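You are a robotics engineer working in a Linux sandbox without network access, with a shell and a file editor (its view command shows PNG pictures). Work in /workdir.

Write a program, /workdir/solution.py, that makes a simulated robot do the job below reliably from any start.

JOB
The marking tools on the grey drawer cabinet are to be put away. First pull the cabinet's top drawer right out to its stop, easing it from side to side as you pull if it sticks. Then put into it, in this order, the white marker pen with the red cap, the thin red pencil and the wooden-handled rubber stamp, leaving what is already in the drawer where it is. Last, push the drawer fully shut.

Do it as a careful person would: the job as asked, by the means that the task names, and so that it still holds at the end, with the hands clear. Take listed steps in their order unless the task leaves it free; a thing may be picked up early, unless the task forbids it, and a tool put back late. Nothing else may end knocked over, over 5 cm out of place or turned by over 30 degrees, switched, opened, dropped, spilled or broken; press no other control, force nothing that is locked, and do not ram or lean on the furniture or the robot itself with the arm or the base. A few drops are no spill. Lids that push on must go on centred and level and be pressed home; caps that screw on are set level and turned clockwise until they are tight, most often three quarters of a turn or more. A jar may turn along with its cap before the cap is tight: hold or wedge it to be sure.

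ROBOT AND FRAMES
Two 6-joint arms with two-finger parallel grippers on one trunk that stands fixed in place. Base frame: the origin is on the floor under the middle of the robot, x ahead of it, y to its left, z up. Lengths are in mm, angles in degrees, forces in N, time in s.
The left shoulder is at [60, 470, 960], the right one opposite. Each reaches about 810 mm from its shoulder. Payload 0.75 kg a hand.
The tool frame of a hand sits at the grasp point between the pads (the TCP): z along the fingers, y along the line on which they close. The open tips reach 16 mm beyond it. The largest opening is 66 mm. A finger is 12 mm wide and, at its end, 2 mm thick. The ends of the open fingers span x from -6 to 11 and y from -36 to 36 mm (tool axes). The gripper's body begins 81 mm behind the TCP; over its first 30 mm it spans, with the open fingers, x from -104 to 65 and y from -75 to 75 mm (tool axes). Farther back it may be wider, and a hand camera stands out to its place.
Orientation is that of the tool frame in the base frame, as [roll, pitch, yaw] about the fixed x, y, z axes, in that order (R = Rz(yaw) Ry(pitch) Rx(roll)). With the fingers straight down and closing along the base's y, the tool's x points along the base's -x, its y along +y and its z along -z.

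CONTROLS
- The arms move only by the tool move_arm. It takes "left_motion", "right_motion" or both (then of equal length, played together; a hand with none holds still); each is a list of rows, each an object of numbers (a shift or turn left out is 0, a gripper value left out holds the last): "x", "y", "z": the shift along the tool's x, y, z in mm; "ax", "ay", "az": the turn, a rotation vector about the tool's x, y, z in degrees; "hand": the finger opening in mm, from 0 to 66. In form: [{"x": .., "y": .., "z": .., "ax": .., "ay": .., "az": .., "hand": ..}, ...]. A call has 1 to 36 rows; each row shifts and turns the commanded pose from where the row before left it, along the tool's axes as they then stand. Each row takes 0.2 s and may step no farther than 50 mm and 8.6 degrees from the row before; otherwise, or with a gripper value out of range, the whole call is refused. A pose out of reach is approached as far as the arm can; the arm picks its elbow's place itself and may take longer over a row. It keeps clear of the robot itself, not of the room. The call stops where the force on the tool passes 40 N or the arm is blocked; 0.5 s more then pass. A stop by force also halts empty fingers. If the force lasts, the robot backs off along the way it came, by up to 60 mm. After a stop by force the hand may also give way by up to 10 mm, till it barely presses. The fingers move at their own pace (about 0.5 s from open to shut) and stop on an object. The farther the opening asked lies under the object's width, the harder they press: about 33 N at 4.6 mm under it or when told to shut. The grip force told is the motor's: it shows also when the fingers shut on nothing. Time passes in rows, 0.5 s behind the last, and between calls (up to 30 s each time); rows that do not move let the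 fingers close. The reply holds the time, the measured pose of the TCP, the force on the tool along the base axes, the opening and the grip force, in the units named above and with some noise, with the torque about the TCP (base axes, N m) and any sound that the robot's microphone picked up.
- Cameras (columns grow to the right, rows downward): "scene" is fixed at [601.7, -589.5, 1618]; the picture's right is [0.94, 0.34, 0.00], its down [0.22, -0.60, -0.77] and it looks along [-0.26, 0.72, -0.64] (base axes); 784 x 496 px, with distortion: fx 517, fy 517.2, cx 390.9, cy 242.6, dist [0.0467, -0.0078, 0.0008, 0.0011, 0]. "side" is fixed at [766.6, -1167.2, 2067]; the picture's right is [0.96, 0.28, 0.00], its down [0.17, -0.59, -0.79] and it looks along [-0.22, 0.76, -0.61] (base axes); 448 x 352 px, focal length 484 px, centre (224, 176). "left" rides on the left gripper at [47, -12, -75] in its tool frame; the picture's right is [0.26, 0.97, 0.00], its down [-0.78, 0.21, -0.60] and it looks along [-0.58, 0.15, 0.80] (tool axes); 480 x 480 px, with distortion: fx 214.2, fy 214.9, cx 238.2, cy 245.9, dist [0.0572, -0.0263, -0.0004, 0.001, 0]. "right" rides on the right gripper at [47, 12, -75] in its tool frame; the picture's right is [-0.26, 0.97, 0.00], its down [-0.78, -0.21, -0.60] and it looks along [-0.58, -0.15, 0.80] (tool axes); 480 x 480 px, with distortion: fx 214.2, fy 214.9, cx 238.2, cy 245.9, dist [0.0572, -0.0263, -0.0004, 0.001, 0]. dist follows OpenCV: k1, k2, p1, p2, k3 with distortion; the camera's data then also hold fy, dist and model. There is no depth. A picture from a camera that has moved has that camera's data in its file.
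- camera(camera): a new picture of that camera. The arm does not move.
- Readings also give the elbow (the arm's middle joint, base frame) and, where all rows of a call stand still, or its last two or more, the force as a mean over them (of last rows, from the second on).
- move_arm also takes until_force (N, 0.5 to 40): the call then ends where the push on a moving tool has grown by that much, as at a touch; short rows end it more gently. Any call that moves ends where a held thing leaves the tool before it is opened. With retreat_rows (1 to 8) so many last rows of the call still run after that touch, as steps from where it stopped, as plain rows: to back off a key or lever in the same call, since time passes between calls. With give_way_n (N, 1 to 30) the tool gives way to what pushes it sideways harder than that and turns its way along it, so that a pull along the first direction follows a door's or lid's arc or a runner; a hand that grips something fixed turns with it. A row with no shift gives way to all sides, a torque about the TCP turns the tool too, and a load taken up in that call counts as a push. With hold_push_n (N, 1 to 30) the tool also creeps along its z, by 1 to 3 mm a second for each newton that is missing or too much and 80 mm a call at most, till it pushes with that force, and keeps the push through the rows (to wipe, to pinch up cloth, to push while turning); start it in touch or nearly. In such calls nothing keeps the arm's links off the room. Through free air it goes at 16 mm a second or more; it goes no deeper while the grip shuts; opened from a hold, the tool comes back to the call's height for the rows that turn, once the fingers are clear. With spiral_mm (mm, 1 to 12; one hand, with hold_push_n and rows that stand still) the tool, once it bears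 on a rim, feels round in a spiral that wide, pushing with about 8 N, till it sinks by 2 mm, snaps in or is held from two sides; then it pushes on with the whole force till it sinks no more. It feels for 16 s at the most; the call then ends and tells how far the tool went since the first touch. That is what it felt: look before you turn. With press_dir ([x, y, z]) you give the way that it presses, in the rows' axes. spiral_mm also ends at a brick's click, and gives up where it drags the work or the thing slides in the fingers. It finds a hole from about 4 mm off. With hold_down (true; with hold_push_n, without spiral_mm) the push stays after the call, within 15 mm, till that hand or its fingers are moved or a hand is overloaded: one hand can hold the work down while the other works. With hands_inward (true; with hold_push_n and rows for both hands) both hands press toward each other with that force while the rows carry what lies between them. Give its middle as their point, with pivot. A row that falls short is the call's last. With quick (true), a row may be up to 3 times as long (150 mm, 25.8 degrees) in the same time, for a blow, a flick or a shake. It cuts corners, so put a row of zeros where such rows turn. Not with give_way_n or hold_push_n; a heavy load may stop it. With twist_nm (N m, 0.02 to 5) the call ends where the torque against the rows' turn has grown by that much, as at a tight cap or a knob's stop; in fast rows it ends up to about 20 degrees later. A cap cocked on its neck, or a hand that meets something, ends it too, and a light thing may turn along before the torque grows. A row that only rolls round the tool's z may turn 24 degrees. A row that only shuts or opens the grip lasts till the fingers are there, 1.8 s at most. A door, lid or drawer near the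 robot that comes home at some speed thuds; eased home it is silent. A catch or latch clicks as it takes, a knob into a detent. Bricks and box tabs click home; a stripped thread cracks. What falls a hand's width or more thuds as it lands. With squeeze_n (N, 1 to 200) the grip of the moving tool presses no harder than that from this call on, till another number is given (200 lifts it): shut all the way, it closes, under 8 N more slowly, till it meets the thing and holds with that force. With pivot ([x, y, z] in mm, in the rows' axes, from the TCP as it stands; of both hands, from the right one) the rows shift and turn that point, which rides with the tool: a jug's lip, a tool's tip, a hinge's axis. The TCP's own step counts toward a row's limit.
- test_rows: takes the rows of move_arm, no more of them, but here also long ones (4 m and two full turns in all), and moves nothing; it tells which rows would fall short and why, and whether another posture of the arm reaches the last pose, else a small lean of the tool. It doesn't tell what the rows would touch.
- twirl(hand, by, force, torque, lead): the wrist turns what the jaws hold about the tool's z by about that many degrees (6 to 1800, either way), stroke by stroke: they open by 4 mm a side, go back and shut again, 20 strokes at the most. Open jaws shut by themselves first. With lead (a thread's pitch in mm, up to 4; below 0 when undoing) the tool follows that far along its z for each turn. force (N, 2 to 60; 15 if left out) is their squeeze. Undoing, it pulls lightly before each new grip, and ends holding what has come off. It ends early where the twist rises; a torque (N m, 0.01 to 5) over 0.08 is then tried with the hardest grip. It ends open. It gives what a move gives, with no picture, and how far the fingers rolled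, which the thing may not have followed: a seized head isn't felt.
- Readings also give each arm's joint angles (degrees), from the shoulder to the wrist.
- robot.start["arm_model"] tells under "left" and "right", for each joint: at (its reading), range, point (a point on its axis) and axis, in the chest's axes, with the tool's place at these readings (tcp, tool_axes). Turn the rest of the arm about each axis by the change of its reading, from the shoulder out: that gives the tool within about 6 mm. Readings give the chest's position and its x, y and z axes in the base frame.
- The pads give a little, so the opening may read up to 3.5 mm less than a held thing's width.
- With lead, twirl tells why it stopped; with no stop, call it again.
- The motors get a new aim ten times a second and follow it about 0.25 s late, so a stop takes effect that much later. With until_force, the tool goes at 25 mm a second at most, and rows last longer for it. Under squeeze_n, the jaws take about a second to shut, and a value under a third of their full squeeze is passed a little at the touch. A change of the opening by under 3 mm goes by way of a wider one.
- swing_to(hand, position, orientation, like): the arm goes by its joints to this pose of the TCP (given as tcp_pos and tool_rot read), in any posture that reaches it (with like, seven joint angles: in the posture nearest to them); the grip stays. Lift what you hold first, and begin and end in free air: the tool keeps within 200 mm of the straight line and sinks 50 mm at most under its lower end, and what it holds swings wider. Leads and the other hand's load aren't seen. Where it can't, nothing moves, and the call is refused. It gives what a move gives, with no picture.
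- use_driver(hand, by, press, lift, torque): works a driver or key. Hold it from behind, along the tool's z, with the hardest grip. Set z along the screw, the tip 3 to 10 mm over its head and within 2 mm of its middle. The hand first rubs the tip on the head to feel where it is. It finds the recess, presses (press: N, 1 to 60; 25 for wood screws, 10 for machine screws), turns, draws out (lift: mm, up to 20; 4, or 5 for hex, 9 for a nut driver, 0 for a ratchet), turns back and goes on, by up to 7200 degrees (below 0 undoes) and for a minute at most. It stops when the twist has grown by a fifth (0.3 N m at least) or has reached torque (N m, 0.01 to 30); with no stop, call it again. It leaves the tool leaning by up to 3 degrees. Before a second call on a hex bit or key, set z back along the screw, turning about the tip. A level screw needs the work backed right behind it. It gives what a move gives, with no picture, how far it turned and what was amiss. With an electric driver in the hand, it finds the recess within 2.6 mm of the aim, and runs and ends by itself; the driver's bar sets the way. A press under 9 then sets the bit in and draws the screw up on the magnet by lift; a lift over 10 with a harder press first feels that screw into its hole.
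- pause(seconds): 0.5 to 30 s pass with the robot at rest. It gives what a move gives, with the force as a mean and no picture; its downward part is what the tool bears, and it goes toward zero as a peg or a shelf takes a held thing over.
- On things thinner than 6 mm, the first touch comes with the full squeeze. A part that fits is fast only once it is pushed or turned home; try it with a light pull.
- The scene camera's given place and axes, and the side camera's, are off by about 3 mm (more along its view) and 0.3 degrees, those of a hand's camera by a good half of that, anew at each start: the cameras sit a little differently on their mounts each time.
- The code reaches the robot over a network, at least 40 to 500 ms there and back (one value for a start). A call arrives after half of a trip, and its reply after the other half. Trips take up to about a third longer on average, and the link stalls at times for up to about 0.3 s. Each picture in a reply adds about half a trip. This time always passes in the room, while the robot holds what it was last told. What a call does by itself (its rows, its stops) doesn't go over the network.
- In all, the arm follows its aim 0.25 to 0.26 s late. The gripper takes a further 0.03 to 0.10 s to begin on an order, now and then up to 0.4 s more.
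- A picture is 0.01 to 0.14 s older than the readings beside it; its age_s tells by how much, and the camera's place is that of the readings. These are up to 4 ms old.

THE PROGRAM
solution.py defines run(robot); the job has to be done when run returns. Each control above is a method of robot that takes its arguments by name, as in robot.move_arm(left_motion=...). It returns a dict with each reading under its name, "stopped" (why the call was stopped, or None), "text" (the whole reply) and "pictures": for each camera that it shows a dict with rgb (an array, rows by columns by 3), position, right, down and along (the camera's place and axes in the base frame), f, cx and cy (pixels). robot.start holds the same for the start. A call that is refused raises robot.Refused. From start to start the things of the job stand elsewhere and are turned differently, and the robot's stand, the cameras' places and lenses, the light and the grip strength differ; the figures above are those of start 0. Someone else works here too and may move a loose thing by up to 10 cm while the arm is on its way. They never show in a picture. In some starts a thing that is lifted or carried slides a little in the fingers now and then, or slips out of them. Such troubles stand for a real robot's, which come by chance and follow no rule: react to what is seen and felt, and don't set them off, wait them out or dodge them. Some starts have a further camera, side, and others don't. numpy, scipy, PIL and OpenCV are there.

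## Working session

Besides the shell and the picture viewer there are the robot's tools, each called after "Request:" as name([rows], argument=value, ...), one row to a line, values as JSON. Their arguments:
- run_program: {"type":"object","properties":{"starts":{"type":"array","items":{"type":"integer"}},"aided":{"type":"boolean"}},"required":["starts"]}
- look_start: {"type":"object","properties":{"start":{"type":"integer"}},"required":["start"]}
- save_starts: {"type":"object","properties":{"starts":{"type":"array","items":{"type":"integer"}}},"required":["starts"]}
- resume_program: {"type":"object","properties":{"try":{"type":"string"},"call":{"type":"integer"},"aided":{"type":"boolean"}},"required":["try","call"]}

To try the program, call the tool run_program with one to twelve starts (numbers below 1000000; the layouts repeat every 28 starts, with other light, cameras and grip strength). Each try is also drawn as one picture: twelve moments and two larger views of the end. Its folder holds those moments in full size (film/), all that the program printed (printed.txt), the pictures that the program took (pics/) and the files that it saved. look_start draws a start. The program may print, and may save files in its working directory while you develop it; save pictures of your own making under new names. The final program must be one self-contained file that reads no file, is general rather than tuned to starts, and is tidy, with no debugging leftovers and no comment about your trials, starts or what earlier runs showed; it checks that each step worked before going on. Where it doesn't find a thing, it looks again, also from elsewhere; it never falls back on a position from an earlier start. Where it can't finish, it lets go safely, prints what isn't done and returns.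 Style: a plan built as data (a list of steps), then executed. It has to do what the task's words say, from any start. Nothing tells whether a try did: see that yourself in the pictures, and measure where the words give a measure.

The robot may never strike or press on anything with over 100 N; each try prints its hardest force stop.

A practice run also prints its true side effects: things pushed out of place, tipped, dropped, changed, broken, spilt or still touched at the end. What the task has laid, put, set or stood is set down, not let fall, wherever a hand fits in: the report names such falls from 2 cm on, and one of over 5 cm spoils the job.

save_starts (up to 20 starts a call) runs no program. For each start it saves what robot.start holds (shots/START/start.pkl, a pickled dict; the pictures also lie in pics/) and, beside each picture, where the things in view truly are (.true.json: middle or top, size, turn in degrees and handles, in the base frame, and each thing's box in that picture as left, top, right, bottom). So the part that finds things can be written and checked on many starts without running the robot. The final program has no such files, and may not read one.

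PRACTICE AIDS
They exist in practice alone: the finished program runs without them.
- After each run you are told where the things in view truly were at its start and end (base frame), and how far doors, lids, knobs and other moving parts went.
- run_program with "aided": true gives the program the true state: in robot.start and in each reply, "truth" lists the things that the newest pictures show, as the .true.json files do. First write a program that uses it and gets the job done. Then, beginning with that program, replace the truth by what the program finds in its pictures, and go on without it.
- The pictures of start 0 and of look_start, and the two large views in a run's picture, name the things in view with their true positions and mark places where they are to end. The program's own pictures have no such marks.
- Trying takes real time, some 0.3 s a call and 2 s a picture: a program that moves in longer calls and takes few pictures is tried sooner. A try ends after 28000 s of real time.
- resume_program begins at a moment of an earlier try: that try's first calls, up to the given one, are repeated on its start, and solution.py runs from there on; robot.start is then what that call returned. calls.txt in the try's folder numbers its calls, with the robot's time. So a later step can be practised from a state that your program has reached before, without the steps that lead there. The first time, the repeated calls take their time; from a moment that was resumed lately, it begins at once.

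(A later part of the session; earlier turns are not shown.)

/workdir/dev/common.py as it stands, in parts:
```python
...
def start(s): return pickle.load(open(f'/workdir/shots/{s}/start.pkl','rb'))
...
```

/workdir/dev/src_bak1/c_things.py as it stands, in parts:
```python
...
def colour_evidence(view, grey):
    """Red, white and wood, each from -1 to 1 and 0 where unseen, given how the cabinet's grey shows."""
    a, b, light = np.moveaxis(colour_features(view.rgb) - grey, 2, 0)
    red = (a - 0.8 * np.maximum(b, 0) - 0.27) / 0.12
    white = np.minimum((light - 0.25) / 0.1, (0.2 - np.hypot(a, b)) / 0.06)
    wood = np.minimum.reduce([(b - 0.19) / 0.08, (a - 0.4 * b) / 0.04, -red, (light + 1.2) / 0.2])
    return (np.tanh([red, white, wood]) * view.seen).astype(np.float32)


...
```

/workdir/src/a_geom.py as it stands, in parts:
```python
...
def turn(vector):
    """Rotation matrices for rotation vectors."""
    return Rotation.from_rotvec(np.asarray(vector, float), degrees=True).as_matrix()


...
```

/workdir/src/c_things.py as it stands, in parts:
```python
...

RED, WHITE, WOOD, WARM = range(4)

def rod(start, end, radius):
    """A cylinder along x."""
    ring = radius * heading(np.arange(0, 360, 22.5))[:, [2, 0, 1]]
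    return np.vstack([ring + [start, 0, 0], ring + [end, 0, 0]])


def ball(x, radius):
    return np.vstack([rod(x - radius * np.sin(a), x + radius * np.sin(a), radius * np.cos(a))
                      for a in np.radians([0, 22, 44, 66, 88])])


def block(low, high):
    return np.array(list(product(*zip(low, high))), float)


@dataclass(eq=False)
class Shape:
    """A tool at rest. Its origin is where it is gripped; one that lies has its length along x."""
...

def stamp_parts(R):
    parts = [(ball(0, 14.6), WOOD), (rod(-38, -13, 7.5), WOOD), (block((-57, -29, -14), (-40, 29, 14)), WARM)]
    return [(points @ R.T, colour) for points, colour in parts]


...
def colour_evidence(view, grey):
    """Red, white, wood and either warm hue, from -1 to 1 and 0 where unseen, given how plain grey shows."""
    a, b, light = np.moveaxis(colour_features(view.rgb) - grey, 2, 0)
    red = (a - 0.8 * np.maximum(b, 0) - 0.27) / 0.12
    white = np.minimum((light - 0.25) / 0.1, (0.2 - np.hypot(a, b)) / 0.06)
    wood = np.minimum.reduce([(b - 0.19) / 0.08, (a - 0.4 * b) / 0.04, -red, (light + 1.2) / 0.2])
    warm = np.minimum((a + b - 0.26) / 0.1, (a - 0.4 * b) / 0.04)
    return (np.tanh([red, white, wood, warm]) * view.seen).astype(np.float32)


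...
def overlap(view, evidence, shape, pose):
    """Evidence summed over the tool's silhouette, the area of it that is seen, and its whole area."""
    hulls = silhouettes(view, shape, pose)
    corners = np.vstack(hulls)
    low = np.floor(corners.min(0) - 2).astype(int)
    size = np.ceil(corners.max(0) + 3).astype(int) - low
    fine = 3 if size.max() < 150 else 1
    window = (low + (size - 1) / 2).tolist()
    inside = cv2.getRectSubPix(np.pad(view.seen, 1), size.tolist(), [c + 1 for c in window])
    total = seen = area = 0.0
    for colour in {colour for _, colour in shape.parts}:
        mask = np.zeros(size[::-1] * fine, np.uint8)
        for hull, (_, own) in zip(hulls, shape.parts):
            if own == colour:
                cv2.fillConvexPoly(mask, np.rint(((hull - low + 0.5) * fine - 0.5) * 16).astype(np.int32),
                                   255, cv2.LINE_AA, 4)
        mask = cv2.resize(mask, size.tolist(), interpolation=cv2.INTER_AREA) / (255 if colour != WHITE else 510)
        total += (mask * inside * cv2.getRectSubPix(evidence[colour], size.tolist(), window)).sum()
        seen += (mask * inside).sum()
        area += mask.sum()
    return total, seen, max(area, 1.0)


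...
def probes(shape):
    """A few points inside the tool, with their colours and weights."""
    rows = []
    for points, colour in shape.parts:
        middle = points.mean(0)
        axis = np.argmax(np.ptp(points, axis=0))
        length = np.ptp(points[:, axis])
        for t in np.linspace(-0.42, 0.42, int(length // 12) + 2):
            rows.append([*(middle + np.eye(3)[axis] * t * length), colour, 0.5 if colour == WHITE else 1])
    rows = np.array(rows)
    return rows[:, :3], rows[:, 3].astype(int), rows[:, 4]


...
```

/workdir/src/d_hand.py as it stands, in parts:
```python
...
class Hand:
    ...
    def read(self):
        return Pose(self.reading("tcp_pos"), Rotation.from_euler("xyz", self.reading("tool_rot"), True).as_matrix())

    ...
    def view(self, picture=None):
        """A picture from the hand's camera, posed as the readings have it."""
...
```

View /workdir/dev/a.png

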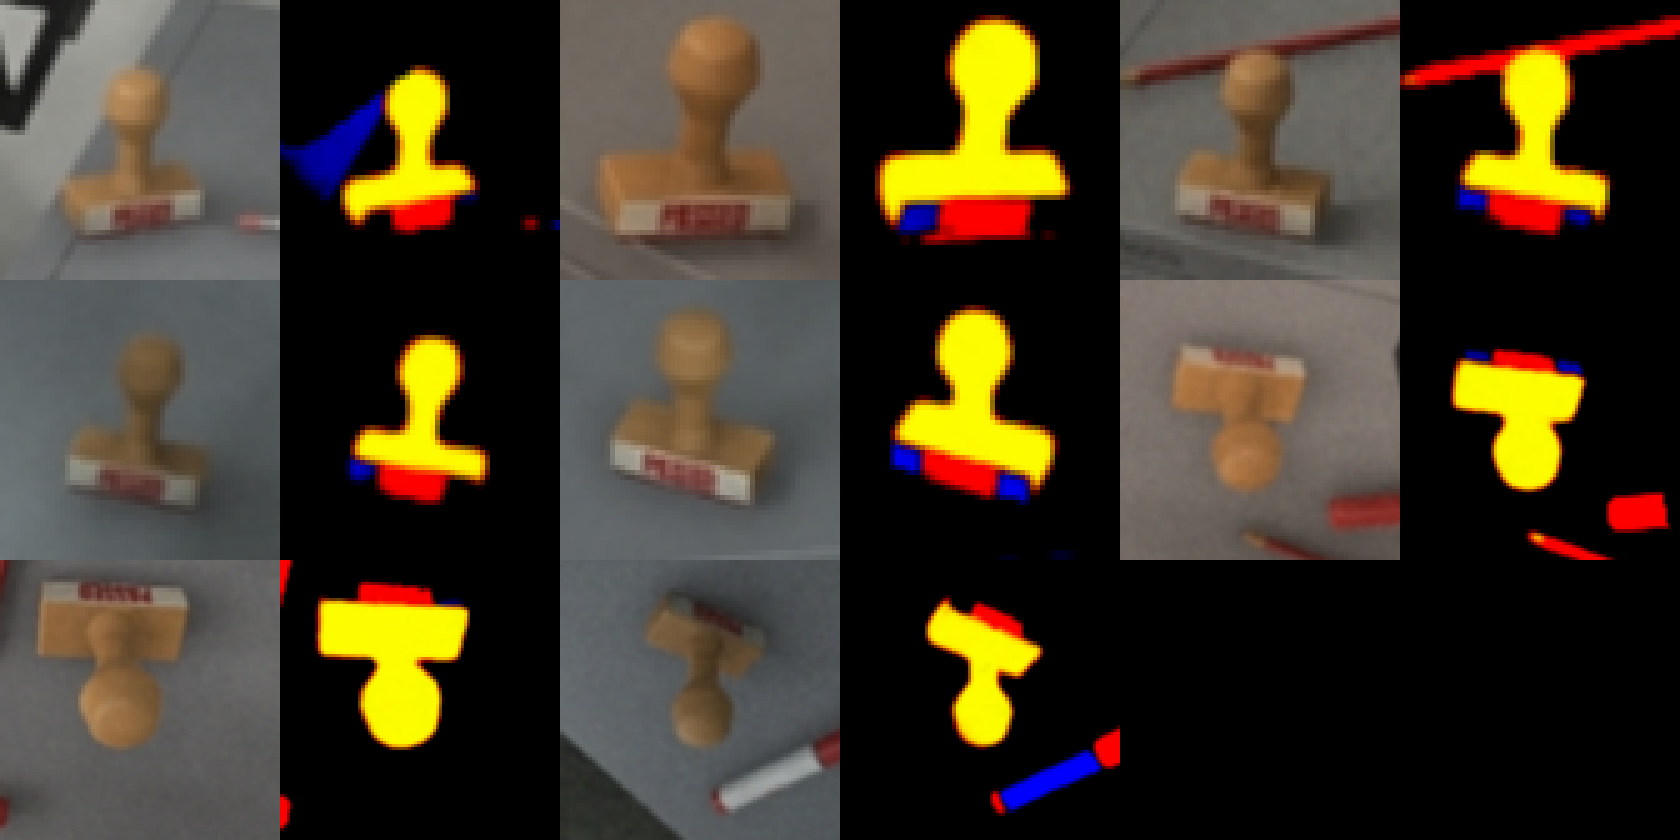

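```bash
cd /workdir && python - <<'E'
s=open('src/c_things.py').read()
s=s.replace("RED, WHITE, WOOD, WARM = range(4)","RED, WHITE, WOOD, ANY = range(4)\nCOLOUR_WEIGHT = {RED: 1.0, WHITE: 0.5, WOOD: 1.0}")
a=s.index('def stamp_parts'); b=s.index('@dataclass\nclass Sighting')
s=s[:a]+'''def stamp(R, showing):
    """The stamp's knob and neck, the wooden face of its block that shows, and the block with its label."""
    parts = [(ball(0, 14.6), WOOD), (rod(-38, -13, 7.5), WOOD), (showing, WOOD),
             (block((-62, -30, -15), (-40, 30, 15)), ANY)]
    return [(points @ R.T, colour) for points, colour in parts]


SHAPES = {
    "marker": [Shape([(rod(20, 67, 9), RED), (rod(-59, 18, 8.5), WHITE), (rod(-67, -60, 8), RED)],
                     (-68, -9, -9), (68, 9, 9), 17.5, (0, -14, 14, -28, 28, -42, 42))],
    "pencil": [Shape([(rod(-69, 69, 3.8), RED)],
                     (-90, -4, -4), (90, 4, 4), 7.5, (0, -15, 15, -30, 30, -45, 45, -58, 58))],
    "stamp": [Shape(stamp(turn([0, 0, 90]) @ turn([0, -90, 0]), block((-42, -29, -14), (-40, 29, 14))),
                    (-30, -15, -62), (30, 15, 15), 29, upright=True),
              Shape(stamp(np.eye(3), block((-43, -29, -14), (-40, 29, 14))), (-62, -30, -15), (15, 30, 15), 29)],
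}


'''+s[b:]
s=s.replace('''Red, white, wood and either warm hue, from -1 to 1''','''Red, white and wood, each from -1 to 1''')
s=s.replace('''    warm = np.minimum((a + b - 0.26) / 0.1, (a - 0.4 * b) / 0.04)
    return (np.tanh([red, white, wood, warm]) * view.seen)''','''    return (np.tanh([red, white, wood]) * view.seen)''')
s=s.replace("for colour in {colour for _, colour in shape.parts}:","for colour in {colour for _, colour in shape.parts} - {ANY}:")
s=s.replace("interpolation=cv2.INTER_AREA) / (255 if colour != WHITE else 510)","interpolation=cv2.INTER_AREA) * (COLOUR_WEIGHT[colour] / 255)")
s=s.replace('''    for points, colour in shape.parts:
        middle =''','''    for points, colour in (part for part in shape.parts if part[1] != ANY):
        middle =''')
s=s.replace("colour, 0.5 if colour == WHITE else 1])","colour, COLOUR_WEIGHT[colour]])")
open('src/c_things.py','w').write(s)
E
(python dev/t7.py scene 0 7 9 10 13 14 15 16 21 1 2 4 5 8 > dev/o1.txt &  python dev/t7.py left 6 9 17 18 3 14 22 1 2 4 5 8 > dev/o2.txt; wait); cut -d'|' -f1,4 dev/o1.txt; echo; cut -d'|' -f1,4  dev/o2.txt
```

```text
 0 | sta -2,-3,6 q0.76 s1.0 ly0.20/1.0
 7 | sta -1,-1,1 q0.81 s1.0 ly0.26/1.0
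 9 | sta 1,0,-4 q0.85 s1.0 ly0.70/1.0
10 | sta 1,-0,-2 q0.81 s1.0 ly0.61/1.0
13 | sta -0,0,-2 q0.86 s1.0 ly0.81/1.0
14 | sta 1,-2,-2 q0.73 s1.0 ly0.21/1.0
15 | sta 2,-1,-2 q0.82 s1.0 F0.82/1.0 ly0.18/1.0
16 | sta 1,-1,-0 q0.69 s1.0 ly0.22/1.0
21 | sta -1,-2,11 q0.81 s1.0 ly0.25/1.0
 1 | sta 11,-1,0 q0.91 s0.7 ly0.02/1.0
 2 | sta 1,4,1 q0.92 s1.0 ly0.42/1.0
 4 | sta -3,1,1 q0.88 s1.0 F0.85/1.0 ly0.14/1.0
 5 | sta 0,3,-88 q0.54 s1.0 ly0.48/1.0
 8 | sta 9,4,5 q0.80 s1.0 F0.80/1.0 ly0.30/1.0

 6 | sta -1,-0,-2 q0.88 s1.0 ly0.81/1.0
 9 | sta -19,-11,2 q0.78 s1.0 ly0.31/1.0
17 | sta 1,-5,-2 q0.81 s1.0 ly0.46/1.0
18 | sta -1,1,0 q0.89 s1.0 F0.16/1.0 ly0.81/1.0
 3 | sta 6,1,0 q0.89 s0.9 ly0.51/0.9
14 | sta -2,6,5 q0.87 s0.7 ly0.87/0.8
22 | sta 0,-0,-2 q0.91 s1.0 ly0.44/1.0
 1 | sta 1,-0,-2 q0.89 s1.0 F0.13/1.0 ly0.68/1.0
 2 | sta 1,0,-0 q0.95 s1.0 F0.15/1.0 ly0.43/1.0
 4 | sta 2,-1,-1 q0.90 s1.0 F0.14/1.0 ly0.59/0.9
 5 | sta 1,-0,1 q0.90 s1.0 ly0.31/1.0
 8 | sta -2,0,1 q0.93 s1.0 F0.10/1.0 ly0.45/1.0
```

```bash
cd /workdir && python - <<'E'
s=open('src/c_things.py').read()
s=s.replace("RED, WHITE, WOOD, ANY = range(4)\nCOLOUR_WEIGHT = {RED: 1.0, WHITE: 0.5, WOOD: 1.0}","RED, WHITE, WOOD, WOOD_OR_LABEL = range(4)\nCOLOUR_WEIGHT = (1.0, 0.5, 1.0, 0.6)")
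s=s.replace("(block((-62, -30, -15), (-40, 30, 15)), ANY)]","(block((-59, -30, -15), (-40, 30, 15)), WOOD_OR_LABEL)]")
s=s.replace('''    """Red, white and wood, each from -1 to 1''','''    """Each colour from -1 to 1''')
s=s.replace('''    return (np.tanh([red, white, wood]) * view.seen)''','''    return (np.tanh([red, white, wood, np.maximum(np.maximum(wood, red), 0)]) * view.seen)''')
s=s.replace(" - {ANY}:",":")
s=s.replace("(part for part in shape.parts if part[1] != ANY)","shape.parts")
open('src/c_things.py','w').write(s)
E
(python dev/t7.py scene 0 7 9 10 13 14 15 16 21 1 2 4 5 8 > dev/o1.txt &  python dev/t7.py left 6 9 17 18 3 14 22 1 2 4 5 8 > dev/o2.txt; wait); cut -d'|' -f1,4 dev/o1.txt; echo; cut -d'|' -f1,4  dev/o2.txt
```

```text
 0 | sta -2,-2,6 q0.65 s1.0 ly0.23/1.0
 7 | sta -1,-1,2 q0.71 s1.0 ly0.28/1.0
 9 | sta 1,1,-6 q0.76 s1.0 ly0.60/1.0
10 | sta 0,-0,-3 q0.72 s1.0 ly0.58/1.0
13 | sta -1,1,-3 q0.77 s1.0 ly0.72/1.0
14 | sta 1,-2,-3 q0.63 s1.0 ly0.25/1.0
15 | sta 1,-1,-3 q0.76 s1.0 F0.75/1.0 ly0.18/1.0
16 | sta 1,-1,0 q0.59 s1.0 ly0.26/1.0
21 | sta -0,-1,18 q0.73 s1.0 ly0.27/1.0
 1 | sta 10,-1,0 q0.82 s0.8 ly0.02/1.0
 2 | sta 2,3,0 q0.89 s1.0 ly0.49/1.0
 4 | sta 1,1,1 q0.85 s1.0 F0.83/1.0 ly0.16/1.0
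 5 | sta 2,6,-0 q0.83 s1.0 ly0.57/1.0
 8 | sta 7,3,7 q0.74 s1.0 F0.74/1.0 ly0.28/1.0

 6 | sta -1,0,-3 q0.79 s1.0 ly0.70/1.0
 9 | sta -18,-10,6 q0.73 s1.0 ly0.14/1.0
17 | sta 0,-4,-3 q0.72 s1.0 ly0.42/1.0
18 | sta -1,1,-0 q0.80 s1.0 ly0.69/1.0
 3 | sta 5,1,1 q0.86 s1.0 ly0.50/0.8
14 | sta -1,4,1 q0.85 s0.7 ly0.81/0.8
22 | sta -3,0,-3 q0.89 s1.0 ly0.48/1.0
 1 | sta 0,-3,5 q0.93 s1.0 ly0.59/1.0
 2 | sta 1,0,-0 q0.91 s1.0 ly0.25/1.0
 4 | sta 1,-1,-3 q0.88 s1.0 F0.18/1.0 ly0.53/0.8
 5 | sta -1,-1,1 q0.88 s1.0 ly0.27/1.0
 8 | sta -2,1,2 q0.89 s1.0 ly0.39/1.0
```

```bash
cd /workdir && cat src/c_things.py
```

```text
# ---------------------------------------------------------------- finding the tools

RED, WHITE, WOOD, WOOD_OR_LABEL = range(4)
COLOUR_WEIGHT = (1.0, 0.5, 1.0, 0.6)


def rod(start, end, radius):
    """A cylinder along x."""
    ring = radius * heading(np.arange(0, 360, 22.5))[:, [2, 0, 1]]
    return np.vstack([ring + [start, 0, 0], ring + [end, 0, 0]])


def ball(x, radius):
    return np.vstack([rod(x - radius * np.sin(a), x + radius * np.sin(a), radius * np.cos(a))
                      for a in np.radians([0, 22, 44, 66, 88])])


def block(low, high):
    return np.array(list(product(*zip(low, high))), float)


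@dataclass(eq=False)
class Shape:
    """A tool at rest. Its origin is where it is gripped; one that lies has its length along x."""
    parts: list             # convex parts as (points, colour); the first is the one to look for
    low: tuple              # corners of its bounding box
    high: tuple
    width: float            # between the fingers
    shifts: tuple = (0,)    # how far from the origin it may be gripped
    upright: bool = False

    @property
    def height(self):
        return -self.low[2]

    def box(self, pose, margin=0):
        return Box(np.subtract(self.low, margin), np.add(self.high, margin), pose)

    def outline(self):
        return box_frame(self.low, self.high, 12)


def stamp(R, showing):
    """The stamp's knob and neck, the wooden face of its block that shows, and the block with its label."""
    parts = [(ball(0, 14.6), WOOD), (rod(-38, -13, 7.5), WOOD), (showing, WOOD),
             (block((-59, -30, -15), (-40, 30, 15)), WOOD_OR_LABEL)]
    return [(points @ R.T, colour) for points, colour in parts]


SHAPES = {
    "marker": [Shape([(rod(20, 67, 9), RED), (rod(-59, 18, 8.5), WHITE), (rod(-67, -60, 8), RED)],
                     (-68, -9, -9), (68, 9, 9), 17.5, (0, -14, 14, -28, 28, -42, 42))],
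    "pencil": [Shape([(rod(-69, 69, 3.8), RED)],
                     (-90, -4, -4), (90, 4, 4), 7.5, (0, -15, 15, -30, 30, -45, 45, -58, 58))],
    "stamp": [Shape(stamp(turn([0, 0, 90]) @ turn([0, -90, 0]), block((-42, -29, -14), (-40, 29, 14))),
                    (-30, -15, -62), (30, 15, 15), 29, upright=True),
              Shape(stamp(np.eye(3), block((-43, -29, -14), (-40, 29, 14))), (-62, -30, -15), (15, 30, 15), 29)],
}


@dataclass
class Sighting:
    shape: Shape
    pose: Pose
    quality: float          # how well the seen part matches, 1 at best
    seen: float             # share of it that is in view

    @property
    def merit(self):
        return self.quality * np.sqrt(self.seen)

    def box(self, margin=0):
        return self.shape.box(self.pose, margin)


def colour_features(rgb):
    """Red over green, green over blue, and brightness, all as logarithms."""
    log = np.log(cv2.GaussianBlur(rgb.astype(np.float32), (0, 0), 0.6) + 8)
    return np.dstack([log[..., 0] - log[..., 1], log[..., 1] - log[..., 2], log.mean(2)])


def colour_evidence(view, grey):
    """Each colour from -1 to 1 and 0 where unseen, given how plain grey shows."""
    a, b, light = np.moveaxis(colour_features(view.rgb) - grey, 2, 0)
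    red = (a - 0.8 * np.maximum(b, 0) - 0.27) / 0.12
    white = np.minimum((light - 0.25) / 0.1, (0.2 - np.hypot(a, b)) / 0.06)
    wood = np.minimum.reduce([(b - 0.19) / 0.08, (a - 0.4 * b) / 0.04, -red, (light + 1.2) / 0.2])
    return (np.tanh([red, white, wood, np.maximum(np.maximum(wood, red), 0)]) * view.seen).astype(np.float32)


def silhouettes(view, shape, pose):
    return [cv2.convexHull(np.clip(view.project(pose.place(points)), -700, 1400).astype(np.float32))[:, 0]
            for points, _ in shape.parts]


def overlap(view, evidence, shape, pose):
    """Evidence summed over the tool's silhouette, the area of it that is seen, and its whole area."""
    hulls = silhouettes(view, shape, pose)
    corners = np.vstack(hulls)
    low = np.floor(corners.min(0) - 2).astype(int)
    size = np.ceil(corners.max(0) + 3).astype(int) - low
    fine = 3 if size.max() < 150 else 1
    window = (low + (size - 1) / 2).tolist()
    inside = cv2.getRectSubPix(np.pad(view.seen, 1), size.tolist(), [c + 1 for c in window])
    total = seen = area = 0.0
    for colour in {colour for _, colour in shape.parts}:
        mask = np.zeros(size[::-1] * fine, np.uint8)
        for hull, (_, own) in zip(hulls, shape.parts):
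            if own == colour:
                cv2.fillConvexPoly(mask, np.rint(((hull - low + 0.5) * fine - 0.5) * 16).astype(np.int32),
                                   255, cv2.LINE_AA, 4)
        mask = cv2.resize(mask, size.tolist(), interpolation=cv2.INTER_AREA) * (COLOUR_WEIGHT[colour] / 255)
        total += (mask * inside * cv2.getRectSubPix(evidence[colour], size.tolist(), window)).sum()
        seen += (mask * inside).sum()
        area += mask.sum()
    return total, seen, max(area, 1.0)


def spill(view, evidence, shape, pose):
    """How much of the tool's colour lies in a band round its silhouette, from 0 to 1."""
    outside = np.ones_like(view.seen)
    for hull in silhouettes(view, shape, pose):
        cv2.fillConvexPoly(outside, np.rint(hull).astype(np.int32), 0)
    pixel = np.linalg.norm(pose.p - view.pose.p) / view.lens[0, 0]
    away = cv2.distanceTransform(outside, cv2.DIST_L2, 3)
    band = (away > 1.5 + 1.5 / pixel) & (away < 3 + 4 / pixel) & (view.seen > 0)
    return np.maximum(evidence[shape.parts[0][1]][band], 0).sum() / max(band.sum(), 1)


def fit_shape(view, evidence, shape, first):
    """The best sighting of the tool on the same level near this pose."""
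    steps = np.array([4, 3, 14] if shape.upright else [4, 1.5, 2])
    area = overlap(view, evidence, shape, first)[2]

    def move(x):
        x, y, yaw = x * steps
        return Pose(first.p + first.R @ [x, y, 0], turn(UP * yaw) @ first.R)

    def loss(x):
        return -overlap(view, evidence, shape, move(x))[0] / area + 2e-4 * x @ x

    search = dict(initial_simplex=np.vstack([np.zeros(3), np.eye(3)]), xatol=0.04, fatol=1e-3, maxfev=200)
    pose = move(optimize.minimize(loss, np.zeros(3), method="Nelder-Mead", options=search).x)
    total, seen, area = overlap(view, evidence, shape, pose)
    return Sighting(shape, pose, total / max(seen, 1.0) - 1.5 * spill(view, evidence, shape, pose), seen / area)


def probes(shape):
    """A few points inside the tool, with their colours and weights."""
    rows = []
    for points, colour in shape.parts:
        middle = points.mean(0)
        axis = np.argmax(np.ptp(points, axis=0))
        length = np.ptp(points[:, axis])
        for t in np.linspace(-0.42, 0.42, int(length // 12) + 2):
            rows.append([*(middle + np.eye(3)[axis] * t * length), colour, COLOUR_WEIGHT[colour]])
    rows = np.array(rows)
    return rows[:, :3], rows[:, 3].astype(int), rows[:, 4]


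def find_shape(view, evidence, shape, level, allowed):
    """The best sighting of a tool that rests on this level, with its origin where allowed."""
    points, colours, weights = probes(shape)
    anchor, colour = shape.parts[0][0].mean(0), shape.parts[0][1]
    height = level + shape.height
    pixels = np.argwhere(evidence[colour] > 0.3)[:, ::-1]
    if len(pixels) < 8:
        return None
    places = view.on_level(pixels, height + anchor[2])
    places = places[~np.isnan(places[:, 0])]
    places = places[allowed(places, 60)]
    places = places[np.unique(np.rint(places / 3), axis=0, return_index=True)[1]]
    if len(places) < 3:
        return None
    places = places[::len(places) // 700 + 1]
    R = turn(np.outer(np.arange(0, 360, 3.0), UP))
    tries = Pose(places[:, None] - R @ anchor, np.broadcast_to(R, (len(places), *R.shape)))
    score = np.zeros(tries.p.shape[:2])
    soft = [cv2.GaussianBlur(e, (0, 0), 0.8) for e in evidence]
    for point, own, weight in zip(points, colours, weights):
        score += weight * view.sample(soft[own], view.project(tries.p + R @ point))
    score[~allowed(tries.p, 0)] = -np.inf
    found = []
    for _ in range(2):
        best = np.unravel_index(np.argmax(score), score.shape)
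        if score[best] < 0.15 * weights.sum():
            break
        first = tries[best]
        score[(np.linalg.norm(tries.p - first.p, axis=-1) < 15) & (R[:, :, 0] @ first.R[:, 0] > 0.8)] = -np.inf
        found.append(fit_shape(view, evidence, shape, first))
    return max(found, key=lambda sighting: sighting.merit, default=None)
```

```bash
cd /workdir && python - <<'E'
exec(open('/workdir/dev/common.py').read())
l=LK['left']; print(l.shoulder,l.upper,l.fore,l.hand)
d=start(0); print([k for k in d if k not in('pictures','text','arm_model')])
E
head -30 runs/009_start3/calls.txt | cut -c1-220; cat dev/x2.py
```

```text
[ 60. 470. 960.] 305.89967309560825 300.06016063449675 199.81213676851567
['stopped', 'time_s', 'left_tcp_pos', 'left_tool_rot', 'left_contact_force', 'left_torque', 'left_gripper_width', 'left_grip_force', 'left_joint angles', 'left_elbow', 'right_tcp_pos', 'right_tool_rot', 'right_contact_force', 'right_torque', 'right_gripper_width', 'right_grip_force', 'right_joint angles', 'right_elbow', 'chest position', 'chest axes']
1 0.8 s swing_to
2 2.5 s move_arm
3 3.3 s move_arm
4 4.5 s move_arm
5 5.3 s move_arm
6 6.3 s move_arm
7 7.1 s move_arm
8 8.7 s move_arm
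9 9.7 s move_arm
10 10.7 s move_arm
11 11.5 s move_arm
12 12.3 s move_arm
13 13.1 s move_arm
14 14.9 s move_arm
15 15.7 s move_arm
16 16.7 s move_arm
17 22.2 s pause
18 24.9 s move_arm
19 25.7 s move_arm
20 26.9 s move_arm
21 27.7 s move_arm
22 28.7 s move_arm
23 29.5 s move_arm
24 31.7 s move_arm
25 32.9 s move_arm
26 33.9 s move_arm
27 34.7 s move_arm
28 35.5 s move_arm
29 36.5 s move_arm
30 38.9 s move_arm
def run(robot):
    room=Room(robot); rng=np.random.default_rng(1); D=[]
    for h in room.hands[::-1]:
        def sync():
            h.readings=robot.swing_to(hand=h.side,position=h.read.p.tolist(),orientation=h.reading('tool_rot').tolist(),like=h.reading('joint angles').tolist())
        a=h.read; sync(); h.aim=a; note('sync',h.readings['time_s'],h.read.p-a.p,h.readings['text'].split('\n')[-1])
        s=1 if h.side=='left' else -1
        for P in ([Pose(np.array([420,-380,1080.]),h.rest.R),Pose(np.array([760,-330,1050.]),turn([0,-60,0])@h.rest.R)] if s<0 else [Pose(np.array([420,330,1100.]),turn([0,0,40])@h.rest.R),Pose(np.array([570,170,1090.]),turn([-10,-20,0])@h.rest.R)]):
            h.travel(P,[STAND])
            for k in range(14):
                q0=h.arm.angles(h.aim); r0=h.arm.angles(h.read)
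                size=[25,25,8,8,4][k%5]
                h.shift(P.p+rng.normal(size=3)*size*.6-h.aim.p if k%5<2 else unit(rng.normal(size=3))*size,[20,5][k%2],turn_vector(turn(rng.normal(size=3)*2)@P.R@h.aim.R.T) if k%5<2 else np.zeros(3))
                q1=h.arm.angles(h.aim); r1=h.arm.angles(h.read); D.append((h.side,q0,r0,q1,r1))
                note('dq',np.round(q1-q0,2).tolist(),'moved',np.round(r1-r0,2).tolist(),'lag',np.round(q1-r1,2).tolist())
            r0=h.arm.angles(h.read); h.readings=robot.pause(seconds=5); note('creep',np.round(h.arm.angles(h.read)-r0,2).tolist())
        h.travel(h.rest,[STAND])
    pickle.dump(D,open('lag.pkl','wb'))
```

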